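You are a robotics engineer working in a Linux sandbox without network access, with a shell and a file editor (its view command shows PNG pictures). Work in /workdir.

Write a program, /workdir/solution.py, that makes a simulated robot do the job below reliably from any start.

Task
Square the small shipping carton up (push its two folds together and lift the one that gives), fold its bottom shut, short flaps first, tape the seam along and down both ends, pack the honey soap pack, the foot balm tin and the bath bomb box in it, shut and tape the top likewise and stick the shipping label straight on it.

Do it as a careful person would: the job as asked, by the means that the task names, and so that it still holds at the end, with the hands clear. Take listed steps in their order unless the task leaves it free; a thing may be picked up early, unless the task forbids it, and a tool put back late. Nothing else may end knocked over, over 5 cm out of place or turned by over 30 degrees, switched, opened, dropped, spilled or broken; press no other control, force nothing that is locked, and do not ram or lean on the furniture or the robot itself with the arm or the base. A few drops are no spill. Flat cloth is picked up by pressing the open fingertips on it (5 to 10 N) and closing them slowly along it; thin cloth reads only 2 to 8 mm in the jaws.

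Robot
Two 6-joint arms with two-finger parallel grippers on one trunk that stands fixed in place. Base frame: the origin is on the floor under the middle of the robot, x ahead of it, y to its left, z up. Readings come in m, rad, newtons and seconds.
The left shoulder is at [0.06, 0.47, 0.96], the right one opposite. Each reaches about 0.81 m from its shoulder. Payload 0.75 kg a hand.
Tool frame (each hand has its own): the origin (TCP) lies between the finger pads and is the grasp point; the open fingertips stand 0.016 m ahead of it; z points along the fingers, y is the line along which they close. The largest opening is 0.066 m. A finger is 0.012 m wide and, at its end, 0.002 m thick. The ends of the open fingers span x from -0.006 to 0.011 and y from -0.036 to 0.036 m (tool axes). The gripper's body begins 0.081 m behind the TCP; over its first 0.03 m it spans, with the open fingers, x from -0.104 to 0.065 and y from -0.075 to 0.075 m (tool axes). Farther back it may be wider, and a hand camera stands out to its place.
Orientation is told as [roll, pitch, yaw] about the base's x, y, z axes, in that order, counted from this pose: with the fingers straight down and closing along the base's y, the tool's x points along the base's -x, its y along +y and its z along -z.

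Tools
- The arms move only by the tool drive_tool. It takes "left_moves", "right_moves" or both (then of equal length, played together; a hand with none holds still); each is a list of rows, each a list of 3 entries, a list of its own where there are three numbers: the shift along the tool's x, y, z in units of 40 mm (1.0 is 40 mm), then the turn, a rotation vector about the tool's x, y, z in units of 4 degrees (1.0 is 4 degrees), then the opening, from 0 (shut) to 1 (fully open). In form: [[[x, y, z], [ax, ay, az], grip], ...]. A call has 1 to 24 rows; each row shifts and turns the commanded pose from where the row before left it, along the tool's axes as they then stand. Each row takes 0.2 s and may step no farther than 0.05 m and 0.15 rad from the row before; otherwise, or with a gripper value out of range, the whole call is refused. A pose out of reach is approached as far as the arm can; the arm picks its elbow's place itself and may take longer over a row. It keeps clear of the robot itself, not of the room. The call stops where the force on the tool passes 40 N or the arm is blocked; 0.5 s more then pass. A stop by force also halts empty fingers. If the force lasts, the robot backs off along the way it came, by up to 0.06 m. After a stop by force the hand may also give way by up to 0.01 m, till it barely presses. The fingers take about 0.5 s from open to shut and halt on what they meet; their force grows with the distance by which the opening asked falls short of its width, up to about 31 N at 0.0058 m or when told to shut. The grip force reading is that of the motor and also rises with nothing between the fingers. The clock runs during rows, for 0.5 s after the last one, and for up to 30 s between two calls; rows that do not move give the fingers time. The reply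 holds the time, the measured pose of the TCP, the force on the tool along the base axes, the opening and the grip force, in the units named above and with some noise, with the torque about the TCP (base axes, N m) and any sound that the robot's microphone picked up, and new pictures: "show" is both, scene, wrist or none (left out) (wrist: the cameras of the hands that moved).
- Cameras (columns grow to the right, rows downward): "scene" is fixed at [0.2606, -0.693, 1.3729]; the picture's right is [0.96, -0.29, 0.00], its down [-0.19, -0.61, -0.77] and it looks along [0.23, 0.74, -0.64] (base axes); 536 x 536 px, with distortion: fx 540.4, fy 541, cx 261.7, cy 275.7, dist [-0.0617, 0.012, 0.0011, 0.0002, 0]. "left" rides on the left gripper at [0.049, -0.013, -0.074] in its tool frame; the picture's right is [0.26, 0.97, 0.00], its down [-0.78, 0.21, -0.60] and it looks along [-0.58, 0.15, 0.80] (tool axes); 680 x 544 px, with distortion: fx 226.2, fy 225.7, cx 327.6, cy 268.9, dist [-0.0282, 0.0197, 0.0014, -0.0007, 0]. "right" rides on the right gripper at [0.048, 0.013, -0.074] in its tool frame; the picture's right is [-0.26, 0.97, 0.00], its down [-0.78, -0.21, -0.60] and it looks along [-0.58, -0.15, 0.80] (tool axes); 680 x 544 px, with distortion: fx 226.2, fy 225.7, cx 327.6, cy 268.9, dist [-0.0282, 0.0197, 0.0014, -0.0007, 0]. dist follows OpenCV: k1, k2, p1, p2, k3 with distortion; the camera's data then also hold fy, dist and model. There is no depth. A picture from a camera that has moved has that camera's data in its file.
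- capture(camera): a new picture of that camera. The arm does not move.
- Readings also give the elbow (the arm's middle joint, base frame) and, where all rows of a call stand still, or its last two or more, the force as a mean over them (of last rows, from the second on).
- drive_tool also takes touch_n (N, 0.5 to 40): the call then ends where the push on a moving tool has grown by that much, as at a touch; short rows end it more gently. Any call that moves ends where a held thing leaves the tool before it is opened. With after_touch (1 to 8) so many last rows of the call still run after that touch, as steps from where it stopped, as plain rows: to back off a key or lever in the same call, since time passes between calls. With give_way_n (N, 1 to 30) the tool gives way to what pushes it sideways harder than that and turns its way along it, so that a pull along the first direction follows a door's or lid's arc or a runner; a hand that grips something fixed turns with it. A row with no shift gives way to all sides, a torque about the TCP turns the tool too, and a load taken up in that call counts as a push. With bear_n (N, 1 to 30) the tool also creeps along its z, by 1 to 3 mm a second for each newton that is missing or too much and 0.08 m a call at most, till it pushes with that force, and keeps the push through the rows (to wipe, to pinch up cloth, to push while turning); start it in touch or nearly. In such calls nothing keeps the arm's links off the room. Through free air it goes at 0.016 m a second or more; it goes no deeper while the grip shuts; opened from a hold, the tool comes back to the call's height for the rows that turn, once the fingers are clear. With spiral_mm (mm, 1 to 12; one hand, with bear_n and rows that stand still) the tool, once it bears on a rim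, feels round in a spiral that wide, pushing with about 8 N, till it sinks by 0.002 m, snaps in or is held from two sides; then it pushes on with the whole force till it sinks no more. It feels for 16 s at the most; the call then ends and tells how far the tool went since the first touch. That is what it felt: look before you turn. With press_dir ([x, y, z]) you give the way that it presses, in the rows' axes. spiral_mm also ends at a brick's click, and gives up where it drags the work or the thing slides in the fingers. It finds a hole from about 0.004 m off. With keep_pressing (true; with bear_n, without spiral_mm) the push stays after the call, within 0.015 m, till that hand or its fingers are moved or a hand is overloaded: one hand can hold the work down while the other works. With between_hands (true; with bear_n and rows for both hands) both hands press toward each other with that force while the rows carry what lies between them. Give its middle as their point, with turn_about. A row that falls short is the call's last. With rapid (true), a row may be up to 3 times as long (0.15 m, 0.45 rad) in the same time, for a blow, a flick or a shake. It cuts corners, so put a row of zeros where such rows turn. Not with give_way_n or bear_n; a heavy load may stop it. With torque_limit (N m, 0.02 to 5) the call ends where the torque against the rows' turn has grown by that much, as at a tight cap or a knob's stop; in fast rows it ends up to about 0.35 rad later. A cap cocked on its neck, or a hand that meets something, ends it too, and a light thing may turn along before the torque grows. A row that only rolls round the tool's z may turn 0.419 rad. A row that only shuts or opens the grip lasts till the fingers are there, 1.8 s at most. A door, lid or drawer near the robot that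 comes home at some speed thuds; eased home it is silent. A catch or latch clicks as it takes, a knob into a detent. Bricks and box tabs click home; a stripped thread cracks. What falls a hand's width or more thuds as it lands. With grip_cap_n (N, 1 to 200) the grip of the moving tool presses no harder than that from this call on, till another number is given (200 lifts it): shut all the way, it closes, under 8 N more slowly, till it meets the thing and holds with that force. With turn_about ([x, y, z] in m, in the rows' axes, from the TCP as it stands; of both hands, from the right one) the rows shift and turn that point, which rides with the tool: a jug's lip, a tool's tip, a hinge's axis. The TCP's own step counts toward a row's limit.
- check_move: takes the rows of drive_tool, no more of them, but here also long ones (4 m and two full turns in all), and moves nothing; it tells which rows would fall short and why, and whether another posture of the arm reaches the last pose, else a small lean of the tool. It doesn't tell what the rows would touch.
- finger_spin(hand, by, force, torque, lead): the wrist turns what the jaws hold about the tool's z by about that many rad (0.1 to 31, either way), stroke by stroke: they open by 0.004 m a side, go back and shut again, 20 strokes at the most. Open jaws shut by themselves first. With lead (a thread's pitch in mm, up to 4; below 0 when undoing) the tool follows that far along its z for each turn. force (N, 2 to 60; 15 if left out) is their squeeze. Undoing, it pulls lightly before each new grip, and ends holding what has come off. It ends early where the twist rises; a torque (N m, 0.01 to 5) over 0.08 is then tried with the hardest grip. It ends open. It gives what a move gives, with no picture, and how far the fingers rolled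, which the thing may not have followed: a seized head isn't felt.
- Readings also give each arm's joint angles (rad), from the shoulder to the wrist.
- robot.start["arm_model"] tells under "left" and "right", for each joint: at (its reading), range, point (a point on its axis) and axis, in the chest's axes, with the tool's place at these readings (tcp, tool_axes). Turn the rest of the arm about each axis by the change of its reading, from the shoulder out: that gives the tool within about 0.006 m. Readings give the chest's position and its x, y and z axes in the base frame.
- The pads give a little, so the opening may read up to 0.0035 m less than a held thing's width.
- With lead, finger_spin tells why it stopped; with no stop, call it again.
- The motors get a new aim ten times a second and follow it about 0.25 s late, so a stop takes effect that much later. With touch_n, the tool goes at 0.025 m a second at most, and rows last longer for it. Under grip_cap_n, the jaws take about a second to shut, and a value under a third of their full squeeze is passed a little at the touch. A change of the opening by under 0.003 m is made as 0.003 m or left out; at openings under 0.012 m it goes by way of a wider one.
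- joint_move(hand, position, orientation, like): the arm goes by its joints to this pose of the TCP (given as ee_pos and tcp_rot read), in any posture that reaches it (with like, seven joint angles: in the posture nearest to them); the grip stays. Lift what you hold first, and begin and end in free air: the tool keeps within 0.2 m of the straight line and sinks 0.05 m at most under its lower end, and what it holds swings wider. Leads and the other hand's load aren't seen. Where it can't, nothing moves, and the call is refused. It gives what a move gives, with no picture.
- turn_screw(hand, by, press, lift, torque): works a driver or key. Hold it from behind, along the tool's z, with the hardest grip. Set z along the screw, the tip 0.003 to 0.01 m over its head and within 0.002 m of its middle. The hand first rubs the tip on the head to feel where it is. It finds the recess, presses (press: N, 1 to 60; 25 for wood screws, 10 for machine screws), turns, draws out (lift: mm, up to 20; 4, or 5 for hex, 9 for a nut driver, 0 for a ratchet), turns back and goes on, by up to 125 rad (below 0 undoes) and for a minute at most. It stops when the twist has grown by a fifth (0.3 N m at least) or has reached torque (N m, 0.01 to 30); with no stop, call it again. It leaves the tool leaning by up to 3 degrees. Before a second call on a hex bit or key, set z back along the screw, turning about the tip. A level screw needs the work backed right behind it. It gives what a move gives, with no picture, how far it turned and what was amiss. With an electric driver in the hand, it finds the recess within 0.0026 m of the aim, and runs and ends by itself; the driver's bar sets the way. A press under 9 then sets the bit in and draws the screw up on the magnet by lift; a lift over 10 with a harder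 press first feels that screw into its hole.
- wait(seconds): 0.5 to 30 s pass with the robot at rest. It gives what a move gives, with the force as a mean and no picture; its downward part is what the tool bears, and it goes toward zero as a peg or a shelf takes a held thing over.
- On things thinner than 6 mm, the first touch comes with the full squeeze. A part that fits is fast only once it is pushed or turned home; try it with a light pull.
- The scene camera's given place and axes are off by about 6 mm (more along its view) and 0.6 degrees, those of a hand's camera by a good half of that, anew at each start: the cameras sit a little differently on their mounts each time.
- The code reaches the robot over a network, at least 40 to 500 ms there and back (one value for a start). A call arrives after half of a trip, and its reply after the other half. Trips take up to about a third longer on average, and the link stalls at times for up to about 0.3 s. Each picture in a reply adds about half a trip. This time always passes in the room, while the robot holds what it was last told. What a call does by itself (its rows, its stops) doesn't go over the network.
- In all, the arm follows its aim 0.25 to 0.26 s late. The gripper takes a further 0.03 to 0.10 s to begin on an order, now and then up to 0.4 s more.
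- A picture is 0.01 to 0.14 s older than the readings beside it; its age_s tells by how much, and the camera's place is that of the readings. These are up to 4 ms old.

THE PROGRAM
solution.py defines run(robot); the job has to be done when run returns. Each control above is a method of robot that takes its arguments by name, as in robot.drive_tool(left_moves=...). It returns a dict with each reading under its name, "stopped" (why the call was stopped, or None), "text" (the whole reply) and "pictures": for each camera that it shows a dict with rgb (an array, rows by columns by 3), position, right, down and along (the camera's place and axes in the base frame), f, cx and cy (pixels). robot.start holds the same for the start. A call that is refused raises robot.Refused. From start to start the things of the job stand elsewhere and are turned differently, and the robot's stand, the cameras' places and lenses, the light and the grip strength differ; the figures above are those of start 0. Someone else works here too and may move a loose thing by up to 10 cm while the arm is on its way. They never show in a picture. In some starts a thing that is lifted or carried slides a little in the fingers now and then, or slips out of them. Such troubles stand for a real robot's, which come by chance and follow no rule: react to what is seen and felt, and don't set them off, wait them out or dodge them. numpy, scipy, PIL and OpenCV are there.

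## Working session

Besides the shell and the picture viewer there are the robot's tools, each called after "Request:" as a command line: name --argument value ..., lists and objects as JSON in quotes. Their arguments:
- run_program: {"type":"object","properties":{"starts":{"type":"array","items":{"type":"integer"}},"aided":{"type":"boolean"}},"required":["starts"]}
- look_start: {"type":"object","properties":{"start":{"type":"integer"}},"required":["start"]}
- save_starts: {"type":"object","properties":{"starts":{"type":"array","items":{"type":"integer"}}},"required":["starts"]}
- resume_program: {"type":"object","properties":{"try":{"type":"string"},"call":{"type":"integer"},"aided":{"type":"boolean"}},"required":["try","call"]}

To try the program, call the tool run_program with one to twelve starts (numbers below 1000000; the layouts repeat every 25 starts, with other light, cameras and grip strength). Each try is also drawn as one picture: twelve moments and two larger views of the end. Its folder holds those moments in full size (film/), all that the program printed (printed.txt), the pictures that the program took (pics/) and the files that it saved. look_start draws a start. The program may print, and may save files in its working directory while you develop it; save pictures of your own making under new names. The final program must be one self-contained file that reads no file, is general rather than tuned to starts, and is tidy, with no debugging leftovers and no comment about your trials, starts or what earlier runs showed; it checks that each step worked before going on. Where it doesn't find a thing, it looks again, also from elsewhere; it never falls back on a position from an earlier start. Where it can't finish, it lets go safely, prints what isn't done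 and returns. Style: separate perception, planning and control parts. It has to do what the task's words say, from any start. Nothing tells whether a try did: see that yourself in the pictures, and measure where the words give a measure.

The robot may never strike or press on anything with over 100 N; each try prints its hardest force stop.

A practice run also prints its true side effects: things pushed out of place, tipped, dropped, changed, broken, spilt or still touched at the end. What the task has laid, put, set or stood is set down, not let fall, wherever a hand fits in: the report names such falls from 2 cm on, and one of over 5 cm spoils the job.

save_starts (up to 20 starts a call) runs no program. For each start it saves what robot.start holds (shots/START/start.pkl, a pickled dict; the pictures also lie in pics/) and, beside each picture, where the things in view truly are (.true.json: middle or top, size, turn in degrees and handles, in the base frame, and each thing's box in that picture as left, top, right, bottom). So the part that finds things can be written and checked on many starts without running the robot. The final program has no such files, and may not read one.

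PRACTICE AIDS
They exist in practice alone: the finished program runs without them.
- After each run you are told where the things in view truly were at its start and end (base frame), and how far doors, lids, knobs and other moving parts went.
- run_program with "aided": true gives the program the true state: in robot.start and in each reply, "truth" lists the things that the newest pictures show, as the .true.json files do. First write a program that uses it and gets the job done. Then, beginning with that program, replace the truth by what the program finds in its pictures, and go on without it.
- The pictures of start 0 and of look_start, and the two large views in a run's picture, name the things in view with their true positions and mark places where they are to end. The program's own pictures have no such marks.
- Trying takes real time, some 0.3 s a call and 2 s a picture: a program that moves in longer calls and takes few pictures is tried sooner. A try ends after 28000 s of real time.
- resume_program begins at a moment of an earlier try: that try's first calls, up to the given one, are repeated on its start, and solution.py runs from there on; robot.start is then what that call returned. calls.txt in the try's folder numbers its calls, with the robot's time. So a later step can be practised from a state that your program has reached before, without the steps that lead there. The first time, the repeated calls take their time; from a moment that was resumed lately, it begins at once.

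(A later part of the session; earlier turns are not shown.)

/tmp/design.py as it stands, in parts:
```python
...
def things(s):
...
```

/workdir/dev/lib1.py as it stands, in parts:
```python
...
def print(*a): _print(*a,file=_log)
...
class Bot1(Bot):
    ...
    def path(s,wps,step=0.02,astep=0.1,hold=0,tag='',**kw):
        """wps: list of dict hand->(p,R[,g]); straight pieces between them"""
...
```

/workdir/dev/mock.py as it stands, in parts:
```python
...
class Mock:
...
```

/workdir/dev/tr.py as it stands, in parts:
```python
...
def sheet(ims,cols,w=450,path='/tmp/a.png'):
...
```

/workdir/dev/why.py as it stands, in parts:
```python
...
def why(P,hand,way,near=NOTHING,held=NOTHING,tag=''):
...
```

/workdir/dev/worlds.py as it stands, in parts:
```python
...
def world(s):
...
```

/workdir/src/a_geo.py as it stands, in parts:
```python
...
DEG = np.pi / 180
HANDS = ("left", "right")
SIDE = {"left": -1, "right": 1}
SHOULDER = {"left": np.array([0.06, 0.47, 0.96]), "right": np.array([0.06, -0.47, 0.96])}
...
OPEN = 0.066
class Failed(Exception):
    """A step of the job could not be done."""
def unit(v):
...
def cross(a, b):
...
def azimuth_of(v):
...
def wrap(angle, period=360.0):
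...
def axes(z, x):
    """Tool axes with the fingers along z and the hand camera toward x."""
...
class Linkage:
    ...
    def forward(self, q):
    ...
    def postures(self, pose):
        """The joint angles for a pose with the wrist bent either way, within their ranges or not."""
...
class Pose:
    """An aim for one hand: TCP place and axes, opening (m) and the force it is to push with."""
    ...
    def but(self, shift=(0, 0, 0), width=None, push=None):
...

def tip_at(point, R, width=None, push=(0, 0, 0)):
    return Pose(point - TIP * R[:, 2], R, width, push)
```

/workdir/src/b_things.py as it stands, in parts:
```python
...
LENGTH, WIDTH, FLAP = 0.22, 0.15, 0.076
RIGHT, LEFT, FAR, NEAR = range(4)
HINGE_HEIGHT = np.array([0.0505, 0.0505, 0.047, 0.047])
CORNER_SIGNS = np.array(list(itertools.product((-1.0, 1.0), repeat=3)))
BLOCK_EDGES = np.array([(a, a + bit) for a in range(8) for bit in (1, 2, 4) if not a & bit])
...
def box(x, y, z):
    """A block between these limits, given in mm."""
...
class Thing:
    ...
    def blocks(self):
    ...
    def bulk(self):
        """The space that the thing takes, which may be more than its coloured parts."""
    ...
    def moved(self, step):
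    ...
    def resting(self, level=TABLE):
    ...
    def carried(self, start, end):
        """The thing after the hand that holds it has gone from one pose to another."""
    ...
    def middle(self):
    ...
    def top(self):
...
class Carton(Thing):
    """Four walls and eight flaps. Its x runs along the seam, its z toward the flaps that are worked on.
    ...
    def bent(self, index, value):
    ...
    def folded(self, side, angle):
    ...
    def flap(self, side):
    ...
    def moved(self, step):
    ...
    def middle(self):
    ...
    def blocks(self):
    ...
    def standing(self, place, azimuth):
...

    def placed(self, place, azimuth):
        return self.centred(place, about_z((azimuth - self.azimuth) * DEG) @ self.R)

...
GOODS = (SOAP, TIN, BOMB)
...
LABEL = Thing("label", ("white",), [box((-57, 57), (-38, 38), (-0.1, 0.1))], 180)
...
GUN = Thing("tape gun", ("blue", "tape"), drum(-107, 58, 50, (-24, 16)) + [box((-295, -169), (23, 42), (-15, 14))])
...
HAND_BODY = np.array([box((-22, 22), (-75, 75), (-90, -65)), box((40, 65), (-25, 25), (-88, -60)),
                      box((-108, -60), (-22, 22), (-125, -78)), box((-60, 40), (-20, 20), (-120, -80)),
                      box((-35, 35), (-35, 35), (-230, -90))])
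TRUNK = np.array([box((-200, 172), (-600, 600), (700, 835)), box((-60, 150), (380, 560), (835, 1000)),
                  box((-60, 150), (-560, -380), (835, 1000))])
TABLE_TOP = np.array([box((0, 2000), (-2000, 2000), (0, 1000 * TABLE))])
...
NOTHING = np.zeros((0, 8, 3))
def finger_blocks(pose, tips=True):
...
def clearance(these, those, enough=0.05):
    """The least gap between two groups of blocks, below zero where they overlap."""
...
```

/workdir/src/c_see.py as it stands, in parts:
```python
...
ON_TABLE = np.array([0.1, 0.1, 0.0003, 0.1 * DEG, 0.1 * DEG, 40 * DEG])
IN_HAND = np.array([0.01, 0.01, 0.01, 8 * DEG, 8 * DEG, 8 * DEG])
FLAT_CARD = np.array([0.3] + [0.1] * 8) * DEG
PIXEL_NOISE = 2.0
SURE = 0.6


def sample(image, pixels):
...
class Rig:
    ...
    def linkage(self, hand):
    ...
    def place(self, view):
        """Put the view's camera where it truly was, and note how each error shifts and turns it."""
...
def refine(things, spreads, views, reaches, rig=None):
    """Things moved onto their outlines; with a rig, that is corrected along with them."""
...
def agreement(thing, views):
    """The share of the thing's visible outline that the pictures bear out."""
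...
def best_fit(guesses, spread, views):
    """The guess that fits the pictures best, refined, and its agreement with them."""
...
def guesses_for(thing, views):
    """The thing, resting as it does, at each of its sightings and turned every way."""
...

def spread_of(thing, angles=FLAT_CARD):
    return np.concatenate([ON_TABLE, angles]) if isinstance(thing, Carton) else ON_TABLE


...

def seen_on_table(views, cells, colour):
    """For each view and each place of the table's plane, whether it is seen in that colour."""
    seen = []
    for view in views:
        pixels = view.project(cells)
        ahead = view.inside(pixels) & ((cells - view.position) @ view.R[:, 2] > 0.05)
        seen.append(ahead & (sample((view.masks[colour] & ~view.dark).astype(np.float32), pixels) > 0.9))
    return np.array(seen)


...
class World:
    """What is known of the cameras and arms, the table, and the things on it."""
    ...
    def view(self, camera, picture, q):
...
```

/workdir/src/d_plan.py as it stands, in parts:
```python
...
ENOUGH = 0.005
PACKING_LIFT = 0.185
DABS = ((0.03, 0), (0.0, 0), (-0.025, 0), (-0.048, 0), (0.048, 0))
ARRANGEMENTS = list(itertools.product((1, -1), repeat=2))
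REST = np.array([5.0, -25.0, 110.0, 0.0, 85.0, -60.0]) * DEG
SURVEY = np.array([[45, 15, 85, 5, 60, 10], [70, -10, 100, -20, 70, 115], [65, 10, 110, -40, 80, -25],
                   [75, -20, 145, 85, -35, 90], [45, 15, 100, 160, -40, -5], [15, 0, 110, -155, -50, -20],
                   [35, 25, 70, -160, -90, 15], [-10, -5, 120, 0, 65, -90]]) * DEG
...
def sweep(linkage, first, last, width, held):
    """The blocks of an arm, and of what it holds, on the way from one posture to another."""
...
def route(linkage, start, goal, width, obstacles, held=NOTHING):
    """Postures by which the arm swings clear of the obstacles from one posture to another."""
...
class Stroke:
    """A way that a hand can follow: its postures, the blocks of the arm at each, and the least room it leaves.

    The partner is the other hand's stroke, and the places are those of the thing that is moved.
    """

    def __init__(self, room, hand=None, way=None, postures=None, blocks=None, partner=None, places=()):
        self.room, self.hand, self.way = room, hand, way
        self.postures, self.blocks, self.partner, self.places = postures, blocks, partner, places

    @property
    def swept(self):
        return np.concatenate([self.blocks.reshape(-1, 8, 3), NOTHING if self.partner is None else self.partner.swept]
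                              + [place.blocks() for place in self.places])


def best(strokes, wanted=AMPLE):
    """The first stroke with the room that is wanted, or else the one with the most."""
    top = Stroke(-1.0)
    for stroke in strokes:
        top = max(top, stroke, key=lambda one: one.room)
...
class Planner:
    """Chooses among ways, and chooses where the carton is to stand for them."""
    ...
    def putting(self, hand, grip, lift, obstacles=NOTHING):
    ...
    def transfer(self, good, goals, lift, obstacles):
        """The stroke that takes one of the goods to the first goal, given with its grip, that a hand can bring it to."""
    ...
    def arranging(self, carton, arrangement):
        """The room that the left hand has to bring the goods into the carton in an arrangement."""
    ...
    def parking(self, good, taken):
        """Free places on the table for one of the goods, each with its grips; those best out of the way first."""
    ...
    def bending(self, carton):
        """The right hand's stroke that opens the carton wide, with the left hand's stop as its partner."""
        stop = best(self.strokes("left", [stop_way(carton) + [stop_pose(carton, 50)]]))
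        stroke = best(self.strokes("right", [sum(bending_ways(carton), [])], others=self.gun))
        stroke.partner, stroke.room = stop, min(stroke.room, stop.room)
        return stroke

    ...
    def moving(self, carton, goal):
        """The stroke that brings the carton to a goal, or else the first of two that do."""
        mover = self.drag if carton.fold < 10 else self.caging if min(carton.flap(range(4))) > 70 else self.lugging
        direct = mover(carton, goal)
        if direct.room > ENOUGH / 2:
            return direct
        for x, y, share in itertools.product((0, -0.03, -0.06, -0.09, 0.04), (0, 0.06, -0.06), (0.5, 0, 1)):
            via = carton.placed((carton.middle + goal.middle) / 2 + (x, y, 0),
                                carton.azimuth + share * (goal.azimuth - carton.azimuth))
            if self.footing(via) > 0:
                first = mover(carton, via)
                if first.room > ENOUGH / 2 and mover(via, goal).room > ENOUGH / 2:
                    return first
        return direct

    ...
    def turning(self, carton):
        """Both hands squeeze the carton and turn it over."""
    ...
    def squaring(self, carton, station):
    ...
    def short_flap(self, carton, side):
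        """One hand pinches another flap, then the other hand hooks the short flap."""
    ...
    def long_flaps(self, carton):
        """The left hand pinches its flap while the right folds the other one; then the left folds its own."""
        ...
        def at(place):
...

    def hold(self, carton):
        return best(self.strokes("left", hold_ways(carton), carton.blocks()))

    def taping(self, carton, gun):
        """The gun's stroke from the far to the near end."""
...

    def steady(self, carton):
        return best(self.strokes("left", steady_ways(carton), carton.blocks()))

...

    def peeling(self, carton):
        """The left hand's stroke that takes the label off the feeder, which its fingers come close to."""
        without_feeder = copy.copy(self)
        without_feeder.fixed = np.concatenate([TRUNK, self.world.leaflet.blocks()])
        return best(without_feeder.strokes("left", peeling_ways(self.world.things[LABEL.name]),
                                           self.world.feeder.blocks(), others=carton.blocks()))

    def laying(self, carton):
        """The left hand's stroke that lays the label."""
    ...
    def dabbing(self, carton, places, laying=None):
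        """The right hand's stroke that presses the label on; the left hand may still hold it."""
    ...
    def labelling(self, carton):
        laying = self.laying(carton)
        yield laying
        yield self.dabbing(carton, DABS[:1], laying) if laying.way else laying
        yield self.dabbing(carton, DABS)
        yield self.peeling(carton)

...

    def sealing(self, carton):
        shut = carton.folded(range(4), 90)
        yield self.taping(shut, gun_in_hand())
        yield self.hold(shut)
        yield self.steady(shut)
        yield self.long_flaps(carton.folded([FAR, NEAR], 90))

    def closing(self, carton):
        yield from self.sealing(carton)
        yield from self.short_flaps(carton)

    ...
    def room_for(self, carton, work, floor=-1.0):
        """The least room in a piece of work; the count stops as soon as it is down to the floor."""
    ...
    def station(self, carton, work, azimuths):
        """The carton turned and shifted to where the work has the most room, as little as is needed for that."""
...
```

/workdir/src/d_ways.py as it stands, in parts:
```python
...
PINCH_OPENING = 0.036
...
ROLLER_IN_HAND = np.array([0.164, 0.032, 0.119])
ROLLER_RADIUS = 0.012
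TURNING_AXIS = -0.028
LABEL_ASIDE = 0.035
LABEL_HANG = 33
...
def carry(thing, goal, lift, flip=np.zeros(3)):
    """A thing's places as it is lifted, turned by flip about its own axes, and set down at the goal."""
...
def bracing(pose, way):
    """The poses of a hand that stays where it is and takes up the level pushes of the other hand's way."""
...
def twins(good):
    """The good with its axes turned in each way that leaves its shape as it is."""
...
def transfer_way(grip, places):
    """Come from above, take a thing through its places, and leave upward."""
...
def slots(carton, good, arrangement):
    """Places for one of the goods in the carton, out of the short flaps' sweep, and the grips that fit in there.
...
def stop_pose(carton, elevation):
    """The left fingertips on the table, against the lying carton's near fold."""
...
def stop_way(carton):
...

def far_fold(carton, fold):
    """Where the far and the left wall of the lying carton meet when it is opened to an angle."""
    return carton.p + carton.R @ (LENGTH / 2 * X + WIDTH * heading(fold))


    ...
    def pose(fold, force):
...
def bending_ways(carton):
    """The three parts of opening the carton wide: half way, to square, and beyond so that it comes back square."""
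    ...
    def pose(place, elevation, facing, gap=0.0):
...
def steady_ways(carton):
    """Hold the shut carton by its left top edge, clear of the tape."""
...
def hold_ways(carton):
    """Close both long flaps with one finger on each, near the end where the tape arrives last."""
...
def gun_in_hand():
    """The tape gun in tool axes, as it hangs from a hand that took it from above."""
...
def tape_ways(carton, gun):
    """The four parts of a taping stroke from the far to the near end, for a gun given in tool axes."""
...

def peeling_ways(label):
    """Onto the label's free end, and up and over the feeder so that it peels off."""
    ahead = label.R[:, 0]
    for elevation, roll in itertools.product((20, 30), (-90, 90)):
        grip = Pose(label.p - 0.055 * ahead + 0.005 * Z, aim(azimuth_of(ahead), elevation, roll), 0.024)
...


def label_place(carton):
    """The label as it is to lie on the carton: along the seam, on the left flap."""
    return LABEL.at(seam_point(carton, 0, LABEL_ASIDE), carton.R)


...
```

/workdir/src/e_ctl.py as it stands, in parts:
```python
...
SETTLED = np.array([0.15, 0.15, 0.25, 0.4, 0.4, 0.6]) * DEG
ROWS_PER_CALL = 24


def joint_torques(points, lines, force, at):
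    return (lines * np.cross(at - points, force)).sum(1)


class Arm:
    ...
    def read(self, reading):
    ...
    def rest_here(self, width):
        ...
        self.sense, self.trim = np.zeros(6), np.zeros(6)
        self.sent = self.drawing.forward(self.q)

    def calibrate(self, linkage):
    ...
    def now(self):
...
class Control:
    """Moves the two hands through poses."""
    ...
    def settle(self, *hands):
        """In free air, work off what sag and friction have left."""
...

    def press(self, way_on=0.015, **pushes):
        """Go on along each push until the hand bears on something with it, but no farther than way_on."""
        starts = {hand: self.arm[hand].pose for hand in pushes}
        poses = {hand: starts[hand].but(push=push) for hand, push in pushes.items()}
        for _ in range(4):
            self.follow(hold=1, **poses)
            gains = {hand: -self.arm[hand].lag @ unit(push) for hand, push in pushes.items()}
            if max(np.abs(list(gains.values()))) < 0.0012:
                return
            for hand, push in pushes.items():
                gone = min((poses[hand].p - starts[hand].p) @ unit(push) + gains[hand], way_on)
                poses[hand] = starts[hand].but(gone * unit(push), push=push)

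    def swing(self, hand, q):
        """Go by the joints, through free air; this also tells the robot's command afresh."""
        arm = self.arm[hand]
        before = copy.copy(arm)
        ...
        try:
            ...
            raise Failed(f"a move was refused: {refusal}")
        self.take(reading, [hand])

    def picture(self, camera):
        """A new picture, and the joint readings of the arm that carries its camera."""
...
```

```bash
cd /workdir; python3 - <<'E'
s=open('src/e_ctl.py').read()
old=s[s.index('    def press(self'):s.index('    def swing')]
new='''    def press(self, way_on=0.015, **pushes):
        """Go on along each push until the hand bears on something with it, by way_on at most; how far each went."""
        starts = {hand: self.arm[hand].pose for hand in pushes}
        gone = dict.fromkeys(pushes, 0.0)
        for _ in range(5):
            self.follow(hold=1, **{hand: starts[hand].but(gone[hand] * unit(push), push=push) for hand, push in pushes.items()})
            wanted = {hand: min(gone[hand] - self.arm[hand].lag @ unit(push), way_on) for hand, push in pushes.items()}
            if all(abs(wanted[hand] - gone[hand]) < 0.001 for hand in pushes):
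                break
            gone = wanted
        return {hand: self.arm[hand].pose.p - starts[hand].p for hand in pushes}

    def wait(self, seconds):
        self.take(self.robot.wait(seconds=seconds), ())

'''
s=s.replace(old,new)
open('src/e_ctl.py','w').write(s)

s=open('src/a_geo.py').read()
s=s.replace('SIDE = {','OTHER = {"left": "right", "right": "left"}\nSIDE = {')
s=s.replace('''def tip_at(''','''ORIGIN = Pose(np.zeros(3), np.eye(3))


def tip_at(''')
open('src/a_geo.py','w').write(s)

s=open('src/d_plan.py').read()
s=s.replace('''[stop_way(carton) + [stop_pose(carton, 50)]]))''','''[stop_way(carton) + stop_leaving_way(carton)]))''')
s=s.replace('''    def hold(self, carton):
        return best(self.strokes("left", hold_ways(carton), carton.blocks()))''','''    def hold(self, carton):
        return best(self.strokes("left", hold_ways(carton), carton.folded(range(4), 90).blocks()))''')
s=s.replace('''    def steady(self, carton):
        return best(self.strokes("left", steady_ways(carton), carton.blocks()))''','''    def steady(self, carton, taping):
        """The left hand's stroke that holds the carton while the gun goes over its second half."""
        return best(self.strokes("left", steady_ways(carton), carton.blocks(), others=taping.blocks[8:].reshape(-1, 8, 3)))''')
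s=s.replace('''        yield self.taping(shut, gun_in_hand())
        yield self.hold(shut)
        yield self.steady(shut)
''','''        taping = self.taping(shut, gun_in_hand())
        yield taping
        yield self.hold(shut)
        yield self.steady(shut, taping) if taping.way else taping
''')
s=s.replace('''    @property
    def swept(self):''','''    @property
    def hands(self):
        return {self.hand} | (set() if self.partner is None else self.partner.hands)

    @property
    def swept(self):''')
open('src/d_plan.py','w').write(s)
s=open('src/d_ways.py').read()
s=s.replace('''def far_fold(''','''def stop_leaving_way(carton):
    """The stop at the upright near wall, and its way out from under that wall before it leans over."""
    stop, seam = stop_pose(carton.bent(0, 90), 50), carton.R[:, 0]
    return [stop, stop.but(-0.015 * seam + 0.03 * Z, push=(0, 0, 0)), stop.but(-0.12 * seam + 0.16 * Z, push=(0, 0, 0))]


def far_fold(''')
open('src/d_ways.py','w').write(s)
E
cat > src/f_work.py <<'E'
from e_ctl import *

# ======================================================================
# Seeing, planning and moving together: the means that all steps share
# ======================================================================

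UNSEEN = np.array([box((172, 1000), (-1000, 1000), (700, 850)), box((600, 1000), (-800, 300), (700, 1020))])
CAMERAS = ("scene",) + HANDS


class Worker:
    """Keeps track of the things, of what the hands hold (in tool axes) and of which hands must not be moved."""

    def __init__(self, robot):
        self.control, self.world, self.plan = Control(robot), World(), None
        self.arm = self.control.arm
        self.held, self.busy, self.packed = {}, set(), set()

    @property
    def carton(self):
        return self.world.carton

    def note(self, thing):
        self.world.things[thing.name] = thing
        return thing

    def arm_space(self, hand):
        """The blocks of an arm and of what it holds."""
        load = self.held[hand].carried(ORIGIN, self.arm[hand].now).bulk() if hand in self.held else NOTHING
        return np.concatenate([self.arm[hand].blocks(), load])

    def on_table(self, but=None):
        away = {but, LABEL.name} | {thing.name for thing in self.held.values()}
        return np.concatenate([thing.bulk() for name, thing in self.world.things.items() if name not in away])

    def travel(self, hand, q):
        """Swing an arm through free air to a posture; the other arm gives way if it is idle."""
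        arm, other = self.arm[hand], OTHER[hand]
        held = self.held[hand].bulk() if hand in self.held else NOTHING
        if other not in self.busy and clearance(sweep(arm.linkage, q, q, OPEN, held), self.arm_space(other)) < 0.015:
            self.rest(other)
        room = [UNSEEN, TRUNK[:1]] if self.plan is None else [TABLE_TOP, self.plan.fixed, self.on_table()]
        for posture in route(arm.linkage, arm.aim, q, arm.pose.width, np.concatenate(room + [self.arm_space(other)]), held):
            self.control.swing(hand, posture)

    def rest(self, *hands):
        for hand in hands:
            if np.abs(self.arm[hand].aim - REST).max() > 0.01:
                self.travel(hand, REST)

    def look(self, *cameras):
        self.control.wait(0.5)
        return [self.world.view(camera, *self.control.picture(camera)) for camera in cameras]

    def looks_around(self, hands):
        """Views from one survey posture after another."""
        for q in SURVEY:
            for hand in hands:
                self.travel(hand, q)
                yield from self.look(hand)
                self.rest(hand) if self.plan else None

    def survey(self):
        """Look at the table from many sides, to correct the arms and cameras and to find everything."""
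        self.rest(*HANDS)
        views = self.look(*CAMERAS)
        for hand in HANDS:
            views += self.looks_around([hand])
            self.rest(hand)
        missing = self.world.survey(views)
        if missing:
            raise Failed("not found: " + ", ".join(missing))
        self.plan = Planner(self.world)
        for hand in HANDS:
            self.arm[hand].calibrate(self.plan.linkage[hand])

    def watch(self, point):
        """Views of a point from the scene camera and from both hands, the idle ones brought up to it."""
        for hand in HANDS:
            if hand not in self.busy and hand not in self.held:
                stroke = self.plan.watch(hand, point, np.concatenate([self.on_table(), self.arm_space(OTHER[hand])]))
                if stroke.room > 0:
                    self.begin(stroke, settle=False)
        return self.look(*CAMERAS)

    def find(self, *guesses):
        """A thing that is expected in one of these states, looked for from more and more places."""
        views = self.watch(self.note(guesses[0]).middle)
        more = self.looks_around([hand for hand in HANDS if hand not in self.busy and hand not in self.held])
        while (found := locate(guesses, views)) is None:
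            added = list(itertools.islice(more, 2))
            if not added:
                raise Failed(f"the {guesses[0].name} is not to be found")
            views += added
        return self.note(found)

    def begin(self, stroke, settle=True):
        """Bring the hands to where a stroke and its partner begin."""
        if stroke.partner is not None and stroke.partner.hand not in self.busy:
            self.begin(stroke.partner)
            if stroke.partner.partner is not None:
                return
        hand, arm, start = stroke.hand, self.arm[stroke.hand], stroke.way[0]
        if np.abs(arm.aim - stroke.postures[0]).max() > 0.15 or not arm.known:
            self.travel(hand, stroke.postures[0])
        self.control.follow(**{hand: start.but(width=arm.pose.width if hand in self.held else None)})
        if settle:
            self.control.settle(hand)

    def make_way(self, stroke):
        """Get the goods and an idle arm out of the space that a stroke needs."""
        if stroke.room <= 0:
            raise Failed("the work is out of reach")
        swept = stroke.swept
        for good in GOODS:
            if (good.name not in self.packed and good.name not in [place.name for place in stroke.places]
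                    and clearance(self.world.things[good.name].blocks(), swept) < 0.008):
                self.park(good.name, swept)
        self.rest(*(hand for hand in HANDS if hand not in stroke.hands | self.busy
                    and clearance(self.arm_space(hand), swept) < 0.025))

    def ready(self, name, planning):
        """Bring the hands to the start of a stroke on a thing, and correct the stroke by a look from there."""
        for _ in range(4):
            thing = self.world.things[name]
            stroke = planning(thing)
            self.make_way(stroke)
            self.begin(stroke)
            seen = confirm(thing, self.look(*CAMERAS))
            if seen is None:
                self.find(thing)
            elif (stroke := planning(self.note(seen))).room > 0:
                self.begin(stroke)
                return stroke
        raise Failed(f"the {name} does not stay in reach")

    def follow(self, stroke, part, **options):
        """Take a hand along a part of its stroke, and its partner along the same part."""
        self.control.follow(**{one.hand: one.way[part] for one in (stroke, stroke.partner) if one}, **options)

    def take(self, name, planning):
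        """Grip one of the goods and lift it; the stroke that goes on from there."""
        stroke = self.ready(name, planning)
        hand, (_, grip, lifted) = stroke.hand, stroke.way[:3]
        self.control.follow(step=0.01, **{hand: grip})
        self.control.grip(**{hand: 0.0})
        self.check_grip(hand, lifted.width - 0.004)
        self.held[hand] = stroke.places[0].carried(grip, ORIGIN)
        self.arm[hand].load = GOODS_WEIGHT, np.zeros(3)
        return stroke

    def check_grip(self, hand, width):
        if not -0.006 < self.arm[hand].width - width < 0.004:
            raise Failed(f"the {hand} hand does not hold what it should")

    def let_go(self, hand, width):
        self.control.grip(**{hand: width})
        self.held.pop(hand, None)
        self.arm[hand].load = None

    def move_good(self, name, planning):
        stroke = self.take(name, planning)
        hand, way = stroke.hand, stroke.way
        self.control.follow(**{hand: [pose.but(width=0.0) for pose in way[2:-2]]})
        self.check_grip(hand, way[-1].width - 0.004)
        self.control.settle(hand)
        self.control.follow(step=0.01, **{hand: way[-2].but(width=0.0)})
        self.let_go(hand, way[-1].width + 0.003)
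        self.control.follow(**{hand: way[-1].but(width=way[-1].width + 0.003)})
        return self.note(stroke.places[-1])

    def park(self, name, taken):
        """Put one of the goods aside on the table."""
        def planning(good):
            others = self.on_table(but=name)
            return self.plan.transfer(good, self.plan.parking(good, np.concatenate([taken, others])), 0.06, others)

        self.find(self.move_good(name, planning).resting())

    def pinch(self, *strokes):
        """Close the hands on the flaps that they stand over."""
        self.control.follow(step=0.01, **{stroke.hand: stroke.way[1] for stroke in strokes})
        self.control.grip(**{stroke.hand: 0.0 for stroke in strokes})

    def lug(self, stroke):
        """Move the carton, or its flaps, by one pinch or by two."""
        strokes = [one for one in (stroke, stroke.partner) if one]
        self.pinch(*strokes)
        self.control.follow(step=0.012, angle=0.06, hold=2,
                            **{one.hand: [pose.but(width=0.0) for pose in one.way[2:-1]] for one in strokes})
        self.control.grip(**{one.hand: PINCH_OPENING for one in strokes})
        self.follow(stroke, -1)

    def drag(self, stroke):
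        hand, way = stroke.hand, stroke.way
        self.control.follow(step=0.01, **{hand: way[1]})
        found = self.control.press(**{hand: -7 * Z})[hand]
        pull = 3 * (way[-2].p - way[1].p) / max(0.02, np.linalg.norm(way[-2].p - way[1].p))
        self.control.follow(step=0.01, angle=0.04, **{hand: [pose.but(found, push=pull - 7 * Z) for pose in way[2:-1]]})
        self.control.follow(**{hand: self.arm[hand].now.but(0.05 * Z, OPEN)})

    def clamp(self, stroke):
        """Move the shut carton between the two hands."""
        self.follow(stroke, slice(1, 3), step=0.008, hold=2)
        self.follow(stroke, slice(3, -2), step=0.012, angle=0.07, hold=1)
        self.follow(stroke, slice(-2, None), step=0.01)

    def bring(self, azimuths, *works):
        """Move the carton until the first of these pieces of work that has room anywhere can be done where it is."""
        for work in works:
            if self.plan.room_for(self.carton, work) > ENOUGH:
                return
            goal, room = self.plan.station(self.carton, work, azimuths)
            if room > ENOUGH:
                break
        for _ in range(6):
            if self.plan.room_for(self.carton, work) > max(0.0, min(ENOUGH, room - 0.003)):
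                return
            stroke = self.ready("carton", lambda carton: self.plan.moving(carton, goal))
            (self.drag if self.carton.flat else self.clamp if self.carton.shut else self.lug)(stroke)
            self.find(stroke.places[-1], self.carton)
        if self.plan.room_for(self.carton, work) <= 0:
            raise Failed("the carton cannot be brought into reach")
E
cat > src/g_job.py <<'E'
from f_work import *

# ======================================================================
# The job, step by step
# ======================================================================

SQUARE = 75
LYING_AZIMUTHS = (-110, -100, -90, -80, -70, -60)
CLOSING_AZIMUTHS = (-25, -35, -45, -60, -75)


class Job(Worker):
    """Each step starts from what is known of the things, so that it can be taken up again after a failure."""

    def __init__(self, robot):
        super().__init__(robot)
        self.station = self.gun_stroke = self.arrangement = None

    def square_up(self):
        upright = Carton().bent(0, 90).standing(np.array([0.39, -0.06]), -35)
        self.station = self.plan.station(upright, self.plan.sealing, CLOSING_AZIMUTHS[:3])[0]
        for _ in range(5):
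            if self.carton.flat:
                self.bring(LYING_AZIMUTHS, lambda carton: self.plan.squaring(carton, self.station))
                self.open_out()
            elif self.carton.fold < SQUARE:
                self.bend()
            else:
                return
        raise Failed("the carton does not stay open")

    def open_out(self):
        """Push the two folds together, and lift the far one."""
        stroke = self.ready("carton", self.plan.opening)
        self.follow(stroke, 1, step=0.01)
        found = self.control.press(left=-8 * Z, right=-8 * Z)
        way = [pose.but(found["right"]) for pose in stroke.way[2:]]
        self.control.follow(step=0.008, right=way, left=bracing(stop_pose(self.carton, 70).but(found["left"]), way))
        self.control.follow(left=stroke.partner.way[0], right=way[-1].but(0.04 * Z))
        self.find(self.carton.bent(0, 20), self.carton.bent(0, 40), self.carton)

    def bend(self):
        """Open the carton far beyond square, so that it springs back to square."""
        stroke = self.ready("carton", self.plan.bending)
        carton = self.carton
        half, square, beyond = bending_ways(carton)
        self.follow(stroke, 1, step=0.01)
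        found = self.control.press(left=-8 * Z)["left"]
        stop, *leaving = (pose.but(found) for pose in stop_leaving_way(carton))
        first = stop_pose(carton, 70).but(found) if carton.fold < 45 else stop
        self.control.follow(step=0.01, right=half[2:], left=bracing(first, half[2:]))
        self.control.follow(step=0.01, angle=0.15, right=square, left=bracing(stop, square))
        self.control.follow(left=leaving)
        self.control.follow(step=0.01, right=beyond)
        slid = carton.at(carton.p - 0.025 * carton.R[:, 0])
        self.find(slid.bent(0, 90), carton.bent(0, 65), carton.bent(0, 40), carton)

    def stand_up(self):
        """Stand the squared carton on its top flaps."""
        def standing_up(carton):
            return self.plan.standing_up(carton, self.station)

        for _ in range(3):
            if self.carton.R[2, 2] > 0.9:
                return
            if standing_up(self.carton).room <= 0:
                self.bring(LYING_AZIMUTHS, lambda carton: iter([standing_up(carton)]))
            stroke = self.ready("carton", standing_up)
            self.lug(stroke)
            self.find(stroke.places[-1], self.carton)
        raise Failed("the carton does not stand")

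    def fold_short_flaps(self):
        for _ in range(6):
            sides = [side for side in (NEAR, FAR) if self.carton.flap(side) < 75]
            if not sides:
                return
            if len(sides) == 2:
                self.bring(CLOSING_AZIMUTHS, self.plan.closing, self.plan.short_flaps)
            if len(sides) == 2 and abs(self.carton.fold - 90) > 3:
                stroke = self.ready("carton", self.plan.truing)
                self.lug(stroke)
                self.find(stroke.places[-1].bent(0, 90))
            else:
                self.hook(sides[0])
        raise Failed("the short flaps do not stay down")

    def hook(self, side):
        stroke = self.ready("carton", lambda carton: self.plan.short_flap(carton, side))
        hand, brace, way = stroke.hand, stroke.partner, stroke.way
        self.pinch(brace)
        grip = self.arm[brace.hand].pose
        self.control.follow(step=0.008, **{hand: way[1:], brace.hand: bracing(grip, way[1:])})
        self.control.wait(4)
        back = [pose.but(push=(0, 0, 0)) for pose in way[-2::-1]]
        self.control.follow(**{hand: back, brace.hand: bracing(grip, back)})
        self.control.grip(**{brace.hand: PINCH_OPENING})
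        self.control.follow(**{brace.hand: brace.way[0]})
        self.find(*(self.carton.folded(side, angle) for angle in (88, 50, self.carton.flap(side))))

    def fold_long_flaps(self):
        for _ in range(3):
            if min(self.carton.flap([RIGHT, LEFT])) > 42:
                return
            self.bring(CLOSING_AZIMUTHS[:3], self.plan.sealing)
            second = self.ready("carton", self.plan.long_flaps)
            first, pinch = second.partner, second.partner.partner
            self.pinch(pinch)
            self.control.follow(step=0.008, right=first.way[1:], left=bracing(self.arm["left"].pose, first.way[1:]))
            self.control.press(0.006, right=-12 * Z)
            self.control.grip(left=PINCH_OPENING)
            self.control.follow(left=pinch.way[0])
            self.busy.add("right")
            self.begin(second)
            self.control.follow(step=0.008, left=second.way[1:], right=bracing(self.arm["right"].pose, second.way[1:]))
            self.control.press(0.006, left=-10 * Z)
            self.control.wait(4)
            self.busy.clear()
            self.control.follow(step=0.01, **{one.hand: [one.way[k].but(0.006 * Z, push=(0, 0, 0)) for k in (-2, -3, -4, -5)]
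                                              for one in (first, second)})
            self.control.follow(**{one.hand: one.way[-5].back(0.04).but(push=(0, 0, 0)) for one in (first, second)})
            self.find(self.carton.folded([RIGHT, LEFT], 50), self.carton.folded(RIGHT, 50), self.carton)
        raise Failed("the long flaps do not stay down")

    def fetch_gun(self):
        self.gun_stroke = self.ready(GUN.name, self.plan.fetching)
        arm, (_, grip, low, high) = self.arm["right"], self.gun_stroke.way
        self.control.follow(step=0.01, right=grip)
        self.control.grip(right=0.0)
        self.check_grip("right", GUN_HANDLE)
        self.held["right"], arm.load = gun_in_hand(), GUN_HALF_LIFTED
        self.control.follow(step=0.01, right=low.but(width=0.0))
        arm.load = GUN_LIFTED
        self.control.follow(step=0.012, right=high.but(width=0.0))
        self.check_grip("right", GUN_HANDLE)

    def return_gun(self):
        arm, (above, grip, _, _) = self.arm["right"], self.gun_stroke.way
        self.travel("right", self.gun_stroke.postures[-1])
        self.control.settle("right")
        self.control.follow(right=grip.but(0.13 * Z, 0.0))
        arm.load = GUN_HALF_LIFTED
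        self.control.follow(step=0.008, right=grip.but(0.004 * Z, 0.0))
        arm.load = None
        self.let_go("right", 0.05)
        self.control.follow(right=above.but(0.04 * Z, 0.05))

    def tape(self):
        """Hold the long flaps shut, and roll the tape up the far end, along the seam and down the near end."""
        self.bring(CLOSING_AZIMUTHS[:3], self.plan.sealing)
        hold = self.ready("carton", self.plan.hold)
        self.follow(hold, slice(1, None), step=0.006)
        self.control.press(0.008, left=-16 * Z)
        self.busy.add("left")
        carton = self.find(self.carton.folded(range(4), 90))
        self.fetch_gun()
        stroke = self.plan.taping(carton, self.held["right"])
        self.make_way(stroke)
        self.begin(stroke)
        gun = self.held["right"] = gun_in_view(self.held["right"], self.arm["right"].now, self.look("scene", "right"))
        far, onto, along, near = tape_ways(carton, gun)
        steady = self.plan.steady(carton, stroke)
        self.control.follow(step=0.007, right=far + onto)
        self.busy = {"right"}
        self.control.follow(left=hold.way[-1].back(0.06))
        self.begin(steady)
        self.follow(steady, slice(1, None), step=0.01)
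        self.control.press(0.008, left=-12 * Z)
        self.control.follow(step=0.007, right=along + near, left=bracing(self.arm["left"].pose, along + near))
        self.control.follow(left=steady.way[1::-1])
        self.busy.clear()
        self.return_gun()
        self.find(carton)

    def turn_over(self):
        self.bring((-65, -50, -35, -20), lambda carton: iter([self.plan.turning(carton)]))
        stroke = self.ready("carton", self.plan.turning)
        self.clamp(stroke)
        self.find(stroke.places[-1].upended(), self.carton)

    def splay(self):
        """Bend the long flaps outward, to make room for the hand."""
        def splaying(carton):
            yield self.plan.splaying(carton)

        for _ in range(3):
            if max(self.carton.flap([RIGHT, LEFT])) < -25:
                return
            self.bring((-45, -30, -15, 0), splaying)
            self.lug(self.ready("carton", self.plan.splaying))
            self.find(self.carton.folded([RIGHT, LEFT], -38), self.carton)
        raise Failed("the long flaps do not stay open")

    def pack(self):
        self.splay()
        self.bring((-45, -30, -15), self.plan.packing)
        self.arrangement = self.arrangement or max(ARRANGEMENTS, key=lambda one: self.plan.arranging(self.carton, one))
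        for name in (good.name for good in GOODS if good.name not in self.packed):
            def planning(good):
                return self.plan.transfer(good, slots(self.carton, good, self.arrangement), PACKING_LIFT, self.on_table(but=name))

            if planning(self.world.things[name]).room <= 0:
                self.park(name, self.carton.blocks())
            self.move_good(name, planning)
            self.packed.add(name)
            self.world.things.pop(name)
            self.find(self.carton)

    def label(self):
        self.bring((-45, -30, -15, 0), self.plan.labelling)
        peel = self.ready(LABEL.name, lambda label: self.plan.peeling(label, self.carton))
        self.control.follow(step=0.008, left=peel.way[1:3])
        self.control.grip(left=0.0)
        self.control.follow(step=0.006, left=[pose.but(width=0.0) for pose in peel.way[3:]])
        self.held["left"] = label_in_hand(peel.way[2])
        lay = self.plan.laying(self.carton)
        self.begin(lay)
        self.control.follow(step=0.005, left=lay.way[1:-3])
        self.busy.add("left")
        self.dab(self.plan.dabbing(self.carton, DABS[:1], lay), stay=True)
        self.let_go("left", lay.way[-3].width)
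        self.control.follow(step=0.005, left=lay.way[-3:])
        self.busy.clear()
        self.control.follow(right=self.arm["right"].pose.but(0.03 * Z, push=(0, 0, 0)))
        self.rest("left")
        self.dab(self.plan.dabbing(self.carton, DABS))
        self.find(label_place(self.carton))

    def dab(self, stroke, stay=False):
        self.begin(stroke)
        for above, spot in zip(stroke.way[1::3], stroke.way[2::3]):
            self.control.follow(step=0.01, right=[above, spot])
            self.control.press(0.008, right=-8 * Z)
            if not stay:
                self.control.follow(right=above)

    def recover(self):
        """Get the hands free after a failure, put the gun back, and see where the carton is."""
        self.busy.clear()
        for hand, arm in self.arm.items():
            if self.held.get(hand, self.carton).name != GUN.name:
                self.let_go(hand, max(arm.pose.width, min(arm.width + 0.02, OPEN)))
            self.control.follow(**{hand: arm.now.back(0.03).but(0.03 * Z, arm.pose.width)})
        if "right" in self.held:
            self.return_gun()
        self.find(self.carton)

    def steps(self):
        closing = [("fold the short flaps", self.fold_short_flaps), ("fold the long flaps", self.fold_long_flaps),
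                   ("tape the seam", self.tape)]
        return ([("find the things", self.survey), ("square the carton up", self.square_up), ("stand it up", self.stand_up)]
                + [(words + " of the bottom", step) for words, step in closing]
                + [("turn the carton over", self.turn_over), ("pack the goods", self.pack)]
                + [(words + " of the top", step) for words, step in closing]
                + [("stick the label on", self.label), ("take the hands away", lambda: self.rest(*HANDS))])
E
python3 - <<'E'
s=open('/workdir/src/b_things.py').read()
s=s.replace('''    @property
    def across(self):''','''    @property
    def flat(self):
        return self.fold < 10

    @property
    def shut(self):
        return self.angles[1:5].min() > 70

    @property
    def across(self):''')
s=s.replace('''    def placed(self''','''    def upended(self):
        """The square carton that lies on its worked flaps, told with the other flaps as the upper ones."""
        other = Carton().bent(slice(None), np.concatenate([[90], self.angles[5:], self.angles[1:5]]))
        return other.standing(self.middle, wrap(self.azimuth + 50, 180) - 50)

    def placed(self''')
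open('/workdir/src/b_things.py','w').write(s)
s=open('/workdir/src/d_plan.py').read()
s=s.replace("self.drag if carton.fold < 10 else self.caging if min(carton.flap(range(4))) > 70 else","self.drag if carton.flat else self.caging if carton.shut else")
s=s.replace("def peeling(self, carton)","def peeling(self, label, carton)").replace("peeling_ways(self.world.things[LABEL.name])","peeling_ways(label)").replace("yield self.peeling(carton)","yield self.peeling(self.world.things[LABEL.name], carton)")
open('/workdir/src/d_plan.py','w').write(s)
s=open('/workdir/src/d_ways.py').read()
s=s.replace('''def label_place(''','''def label_in_hand(grip):
    """The peeled label in tool axes, for a grip with the jaws' y up or down."""
    droop = 13 * DEG * np.sign(-grip.R[2, 1])
    ahead = np.cos(droop) * Z + np.sin(droop) * Y
    return LABEL.at(0.055 * ahead, np.stack([ahead, X, cross(ahead, X)], 1))


def label_place(''')
s=s.replace("ROLLER_RADIUS = 0.012\n","ROLLER_RADIUS = 0.012\nGUN_HANDLE = 0.02\n")
open('/workdir/src/d_ways.py','w').write(s)
s=open('/workdir/src/e_ctl.py').read()
s=s.replace("ROWS_PER_CALL = 24\n","""ROWS_PER_CALL = 24

# What a hand bears: the weight (N), and where it acts in tool axes.
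GUN_HALF_LIFTED = 2.0, np.array([0.05, 0.0, 0.0])
GUN_LIFTED = 4.5, np.array([0.065, 0.0, 0.05])
GOODS_WEIGHT = 0.8
""")
s=s.replace('''        self.sent = self.drawing.forward(self.q)
''','''        self.sent, self.known = self.drawing.forward(self.q), False
''').replace('''        self.take(reading, [hand])

    def picture''','''        arm.known = True
        self.take(reading, [hand])

    def picture''')
open('/workdir/src/e_ctl.py','w').write(s)
s=open('/workdir/src/c_see.py').read()
old=s[s.index('def spread_of'):s.index('def seen_on_table')]
new='''def spread_of(thing):
    """How far a thing may be from where it is expected. A flap that is shut or bears the carton stays as it is."""
    if not isinstance(thing, Carton):
        return ON_TABLE
    flaps = np.where(thing.angles[1:] > 80, 1.0, [10.0] * 4 + [2.0] * 4) if thing.R[2, 2] > 0.9 else np.ones(8)
    return np.concatenate([ON_TABLE, np.append(0.3 if thing.angles.max() > 80 and thing.angles[1:].max() > 80 else 10.0, flaps) * DEG])


def search(thing, views):
    """The thing wherever on the table the pictures show it, or None."""
    found, share = best_fit(guesses_for(thing, views), spread_of(thing), views)
    return found if share > SURE else None


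def locate(guesses, views):
    """A thing in the state that fits the pictures best, at its expected place or else elsewhere; or None."""
    found, share = max((best_fit([guess], spread_of(guess), views) for guess in guesses), key=lambda fit: fit[1])
    if share > CERTAIN:
        return found
    found, share = max([(found, share)] + [best_fit(guesses_for(guess, views), spread_of(guess), views) for guess in guesses],
                       key=lambda fit: fit[1])
    return found if share > SURE else None


def confirm(thing, views):
    """The thing corrected by pictures from close by, or None if it is no longer there."""
    found = refine([thing], [spread_of(thing) / 25], views, (14, 9, 5, 3))[0]
    return found if agreement(found, views) > SURE and np.linalg.norm(found.middle - thing.middle) < 0.012 else None


def gun_in_view(gun, hand, views):
    """The gun in the tool axes of the hand that holds it, corrected by the pictures."""
    found = refine([gun.carried(ORIGIN, hand)], [IN_HAND], views, (20, 14, 8, 5, 3))[0]
    if agreement(found, views) < SURE / 2:
        raise Failed("the tape gun does not hang from the hand as it should")
    return found.carried(hand, ORIGIN)


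'''
s=s.replace(old,new).replace("SURE = 0.6\n","SURE = 0.6\nCERTAIN = 0.75\n")
s=s.replace("FLAT_CARD = np.array([0.3] + [0.1] * 8) * DEG\n","")
s=s.replace("thing.angles.max() > 80 and thing.angles[1:].max() > 80","thing.angles[1:].max() > 80")
open('/workdir/src/c_see.py','w').write(s)
E
cat > dev/dry.py <<'E'
"""kinematic dry run of the whole job with belief as perception"""
import sys; sys.path.insert(0,'/workdir/dev')
from mock import *
from worlds import world
import f_work,g_job,traceback
from g_job import *
def f(c): return f'({c.middle[0]:.2f} {c.middle[1]:+.2f} {azimuth_of(c.R[:,0]):+.0f})'
class Dry(Job):
    def look(s,*c): s.control.robot.pics+=len(c); return []
    def survey(s):
        s.rest(*HANDS); s.world=world(s.layout); s.plan=Planner(s.world)
    def check_grip(s,*a): pass
    def park(s,name,t): super().park(name,t); s.log.append('park '+name[:4]+f(s.world.things[name]))
    def drag(s,k): super().drag(k); s.log.append('drag'+f(k.places[-1]))
    def lug(s,k): super().lug(k); s.log.append(('two' if k.partner else 'lug')+f(k.places[-1]))
    def clamp(s,k): super().clamp(k); s.log.append('clamp'+f(k.places[-1]))
f_work.locate=lambda g,v:g[0]; f_work.confirm=lambda t,v:t; g_job.gun_in_view=lambda g,h,v:g
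def one(n):
    m=Mock(n); j=Dry(m); m.control=j.control; j.layout=n; j.log=[]; t0=time.time()
    try:
        for words,step in j.steps():
            t1=time.time(); step(); j.log.append('|'+(f'{time.time()-t1:.0f}s' if time.time()-t1>15 else ''))
        res='OK'
    except Exception as e:
        res=f'FAIL {words}: {e!r} '+' < '.join(f'{x.name}:{x.lineno}' for x in traceback.extract_tb(e.__traceback__)[:0:-1])+' carton'+f(j.carton)
    print(n,res,f'cpu {time.time()-t0:.0f} sim {m.t:.0f} calls {m.calls} pics {m.pics}','' if 'Q' in sys.argv else ' '.join(j.log),flush=True)
if __name__=='__main__':
    import multiprocessing as mp
    mp.Pool(2).map(one,[int(a) for a in sys.argv[1:] if a.isdigit()] or range(25),1)
E
export OMP_NUM_THREADS=1; time timeout 570 python3 dev/dry.py 2 0
```

```text
0 FAIL tape the seam of the bottom: Failed('the work is out of reach') make_way:113 < ready:127 < bring:219 < tape:150 carton(0.47 -0.03 -39) cpu 27 sim 346 calls 170 pics 60 | drag(0.48 -0.12 -100) park foot(0.39 +0.37 -167) park hone(0.42 +0.46 +178) | lug(0.45 +0.03 -70) | lug(0.47 -0.03 -39) | |
2 FAIL tape the seam of the bottom: Failed('the work is out of reach') make_way:113 < ready:127 < bring:219 < tape:150 carton(0.40 -0.08 -45) cpu 30 sim 317 calls 155 pics 54 | drag(0.44 -0.16 -80) park foot(0.39 +0.37 +163) park bath(0.48 +0.37 +167) | lug(0.40 -0.08 -45) | | |
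real	0m30.812s
user	0m56.779s
sys	0m0.730s
```

```bash
cd /workdir; python3 - <<'E'
s=open('src/d_plan.py').read()
old=s[s.index('    def sealing'):s.index('    def closing')]
new='''    def sealing(self, carton):
        shut = carton.folded(range(4), 90)
        taping = self.taping(shut, gun_in_hand())
        yield taping
        yield self.hold(shut)
        yield self.steady(shut, taping) if taping.way else taping
        if carton.flap(LEFT) < BENT:
            yield self.long_flaps(carton.folded([FAR, NEAR], 90))

'''
s=s.replace(old,new)
open('src/d_plan.py','w').write(s)
s=open('src/b_things.py').read()
s=s.replace("return self.angles[1:5].min() > 70","return self.angles[1:5].min() > BENT").replace("RIGHT, LEFT, FAR, NEAR = range(4)\n","RIGHT, LEFT, FAR, NEAR = range(4)\nBENT = 40\n")
open('src/b_things.py','w').write(s)
s=open('src/g_job.py').read()
s=s.replace("])) > 42:","])) > BENT:")
open('src/g_job.py','w').write(s)
E
export OMP_NUM_THREADS=1; time timeout 570 python3 dev/dry.py 2 0 11 23
```

```text
2 FAIL pack the goods: Failed('the work is out of reach') make_way:113 < ready:127 < take:143 < move_good:162 < park:178 < park:13 < pack:203 carton(0.40 +0.04 -45) cpu 10 sim 543 calls 254 pics 86 | drag(0.44 -0.16 -80) park foot(0.39 +0.37 +163) park bath(0.48 +0.37 +167) | lug(0.40 -0.08 -45) | | | | clamp(0.40 -0.08 -115) | lug(0.40 +0.04 -45) two(0.40 +0.04 -45)
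11 FAIL square the carton up: Failed('the work is out of reach') make_way:113 < ready:127 < bring:219 < square_up:24 carton(0.34 -0.21 -69) cpu 4 sim 5 calls 2 pics 0 |
0 FAIL pack the goods: Failed('the work is out of reach') make_way:113 < ready:127 < take:143 < move_good:162 < park:178 < park:13 < pack:203 carton(0.48 +0.12 -30) cpu 21 sim 671 calls 314 pics 110 | drag(0.48 -0.12 -100) park foot(0.39 +0.37 -167) park hone(0.42 +0.46 +178) | lug(0.45 +0.03 -70) | lug(0.47 -0.03 -39) | | | clamp(0.47 -0.03 -109) | lug(0.48 -0.08 -30) two(0.48 -0.08 -30) lug(0.48 +0.12 -30)
23 FAIL square the carton up: Failed('the work is out of reach') make_way:113 < ready:127 < bring:219 < square_up:24 carton(0.29 -0.34 -90) cpu 12 sim 5 calls 2 pics 0 |
real	0m26.505s
user	0m47.088s
sys	0m0.196s
```

```bash
cd /workdir; sed -i 's/TRUNK = np.array(\[box((-200, 172), (-600, 600), (700, 835))/TRUNK = np.array([box((-200, 172), (-600, 600), (790, 835))/' src/b_things.py; cat > /tmp/d1.py <<'E'
import sys; sys.path.insert(0,'/workdir/dev')
from dry import *
from why import why
n=int(sys.argv[1]); m=Mock(n); j=Dry(m); m.control=j.control; j.layout=n; j.log=[]
try:
    for words,step in j.steps(): step()
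except Failed as e: print(words,e,j.log)
pickle.dump((j.world,j.arrangement,j.packed),open('/tmp/w.pkl','wb'))
E
cat > /tmp/d2.py <<'E'
import sys; sys.path.insert(0,'/workdir/dev')
from why import *
w,arr,packed=pickle.load(open('/tmp/w.pkl','rb')); P=Planner(w); print(arr,packed,{k:v.middle for k,v in w.things.items()})
c=w.carton
for g in GOODS:
    if g.name in packed: continue
    good=w.things[g.name]; obs=np.concatenate([t.bulk() for k,t in w.things.items() if k not in (g.name,'label')])
    for goal,grip in slots(c,good,arr):
        print(g.name,'put',P.putting('left',grip,PACKING_LIFT).room,P.putting('left',grip,PACKING_LIFT,obs).room)
        for twin in twins(good)[:4]:
            pl=carry(twin,goal,PACKING_LIFT); way=transfer_way(grip.carried(goal,twin),pl); why(P,'left',way,tag='   ')
            print('      obs',[round(clearance(np.concatenate([p.p+HAND_BODY@p.R.T,finger_blocks(p)]),obs)*1e3) for p in way])
    break
sheet([top(w)],1,600)
E
export OMP_NUM_THREADS=1; python3 /tmp/d1.py 0; python3 /tmp/d2.py
```

```text
pack the goods the work is out of reach ['drag(0.48 -0.12 -100)', 'park foot(0.39 +0.37 -167)', 'park hone(0.42 +0.46 +178)', 'lug(0.45 +0.03 -70)', 'lug(0.47 -0.03 -39)', 'clamp(0.47 -0.03 -109)', 'lug(0.48 -0.08 -30)', 'two(0.48 -0.08 -30)', 'lug(0.48 +0.12 -30)']
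(-1, 1) {'honey soap pack', 'foot balm tin'} {'carton': array([0.48 , 0.12 , 0.792]), 'bath bomb box': array([0.514, 0.258, 0.761]), 'tape gun': array([ 0.722, -0.55 ,  0.769]), 'label': array([0.625, 0.243, 0.815])}
bath bomb box put 0.012 0.012
    left slack 19 leeway 27 (lim q2 19, q5 45..106 q4 -20..26 q6 -81..109) near 50 rail@0/14 trunk 50 leaflet 50 feeder 2
    left   limits q6 -114
      obs [-24, -25, 45, 45, 48, 45, 45, 46, 50, 50, 48, 48, 14, 50]
    left slack 19 leeway 27 (lim q2 19, q5 34..106 q4 -23..-14 q6 45..109) near 50 rail@0/8 trunk 50 leaflet 50 feeder 31
    left slack 19 leeway -2 (lim q5 -1, q5 -106..-34 q4 157..166 q6 -135..-71) near 50 rail@0/8 trunk 50 leaflet 50 feeder 31
      obs [-12, -42, 46, 45, 46, 48, 14, 50]
    left slack 19 leeway 9 (lim q2 18, q5 77..106 q4 -19..-15 q6 99..135) near 50 rail@0/8 trunk 50 leaflet 50 feeder -11
    left slack 19 leeway -2 (lim q5 -1, q5 -106..-77 q4 161..165 q6 -81..-45) near 50 rail@0/8 trunk 50 leaflet 50 feeder -11
      obs [-16, -40, 45, 47, 50, 48, 14, 50]
    left slack [38. 42.  9.  2. -2. -3.  1.  7. 17. 29. 26. 60. 19.]
      obs [-31, -28, 45, 45, 46, 45, 45, 50, 50, 50, 48, 14, 50]
```

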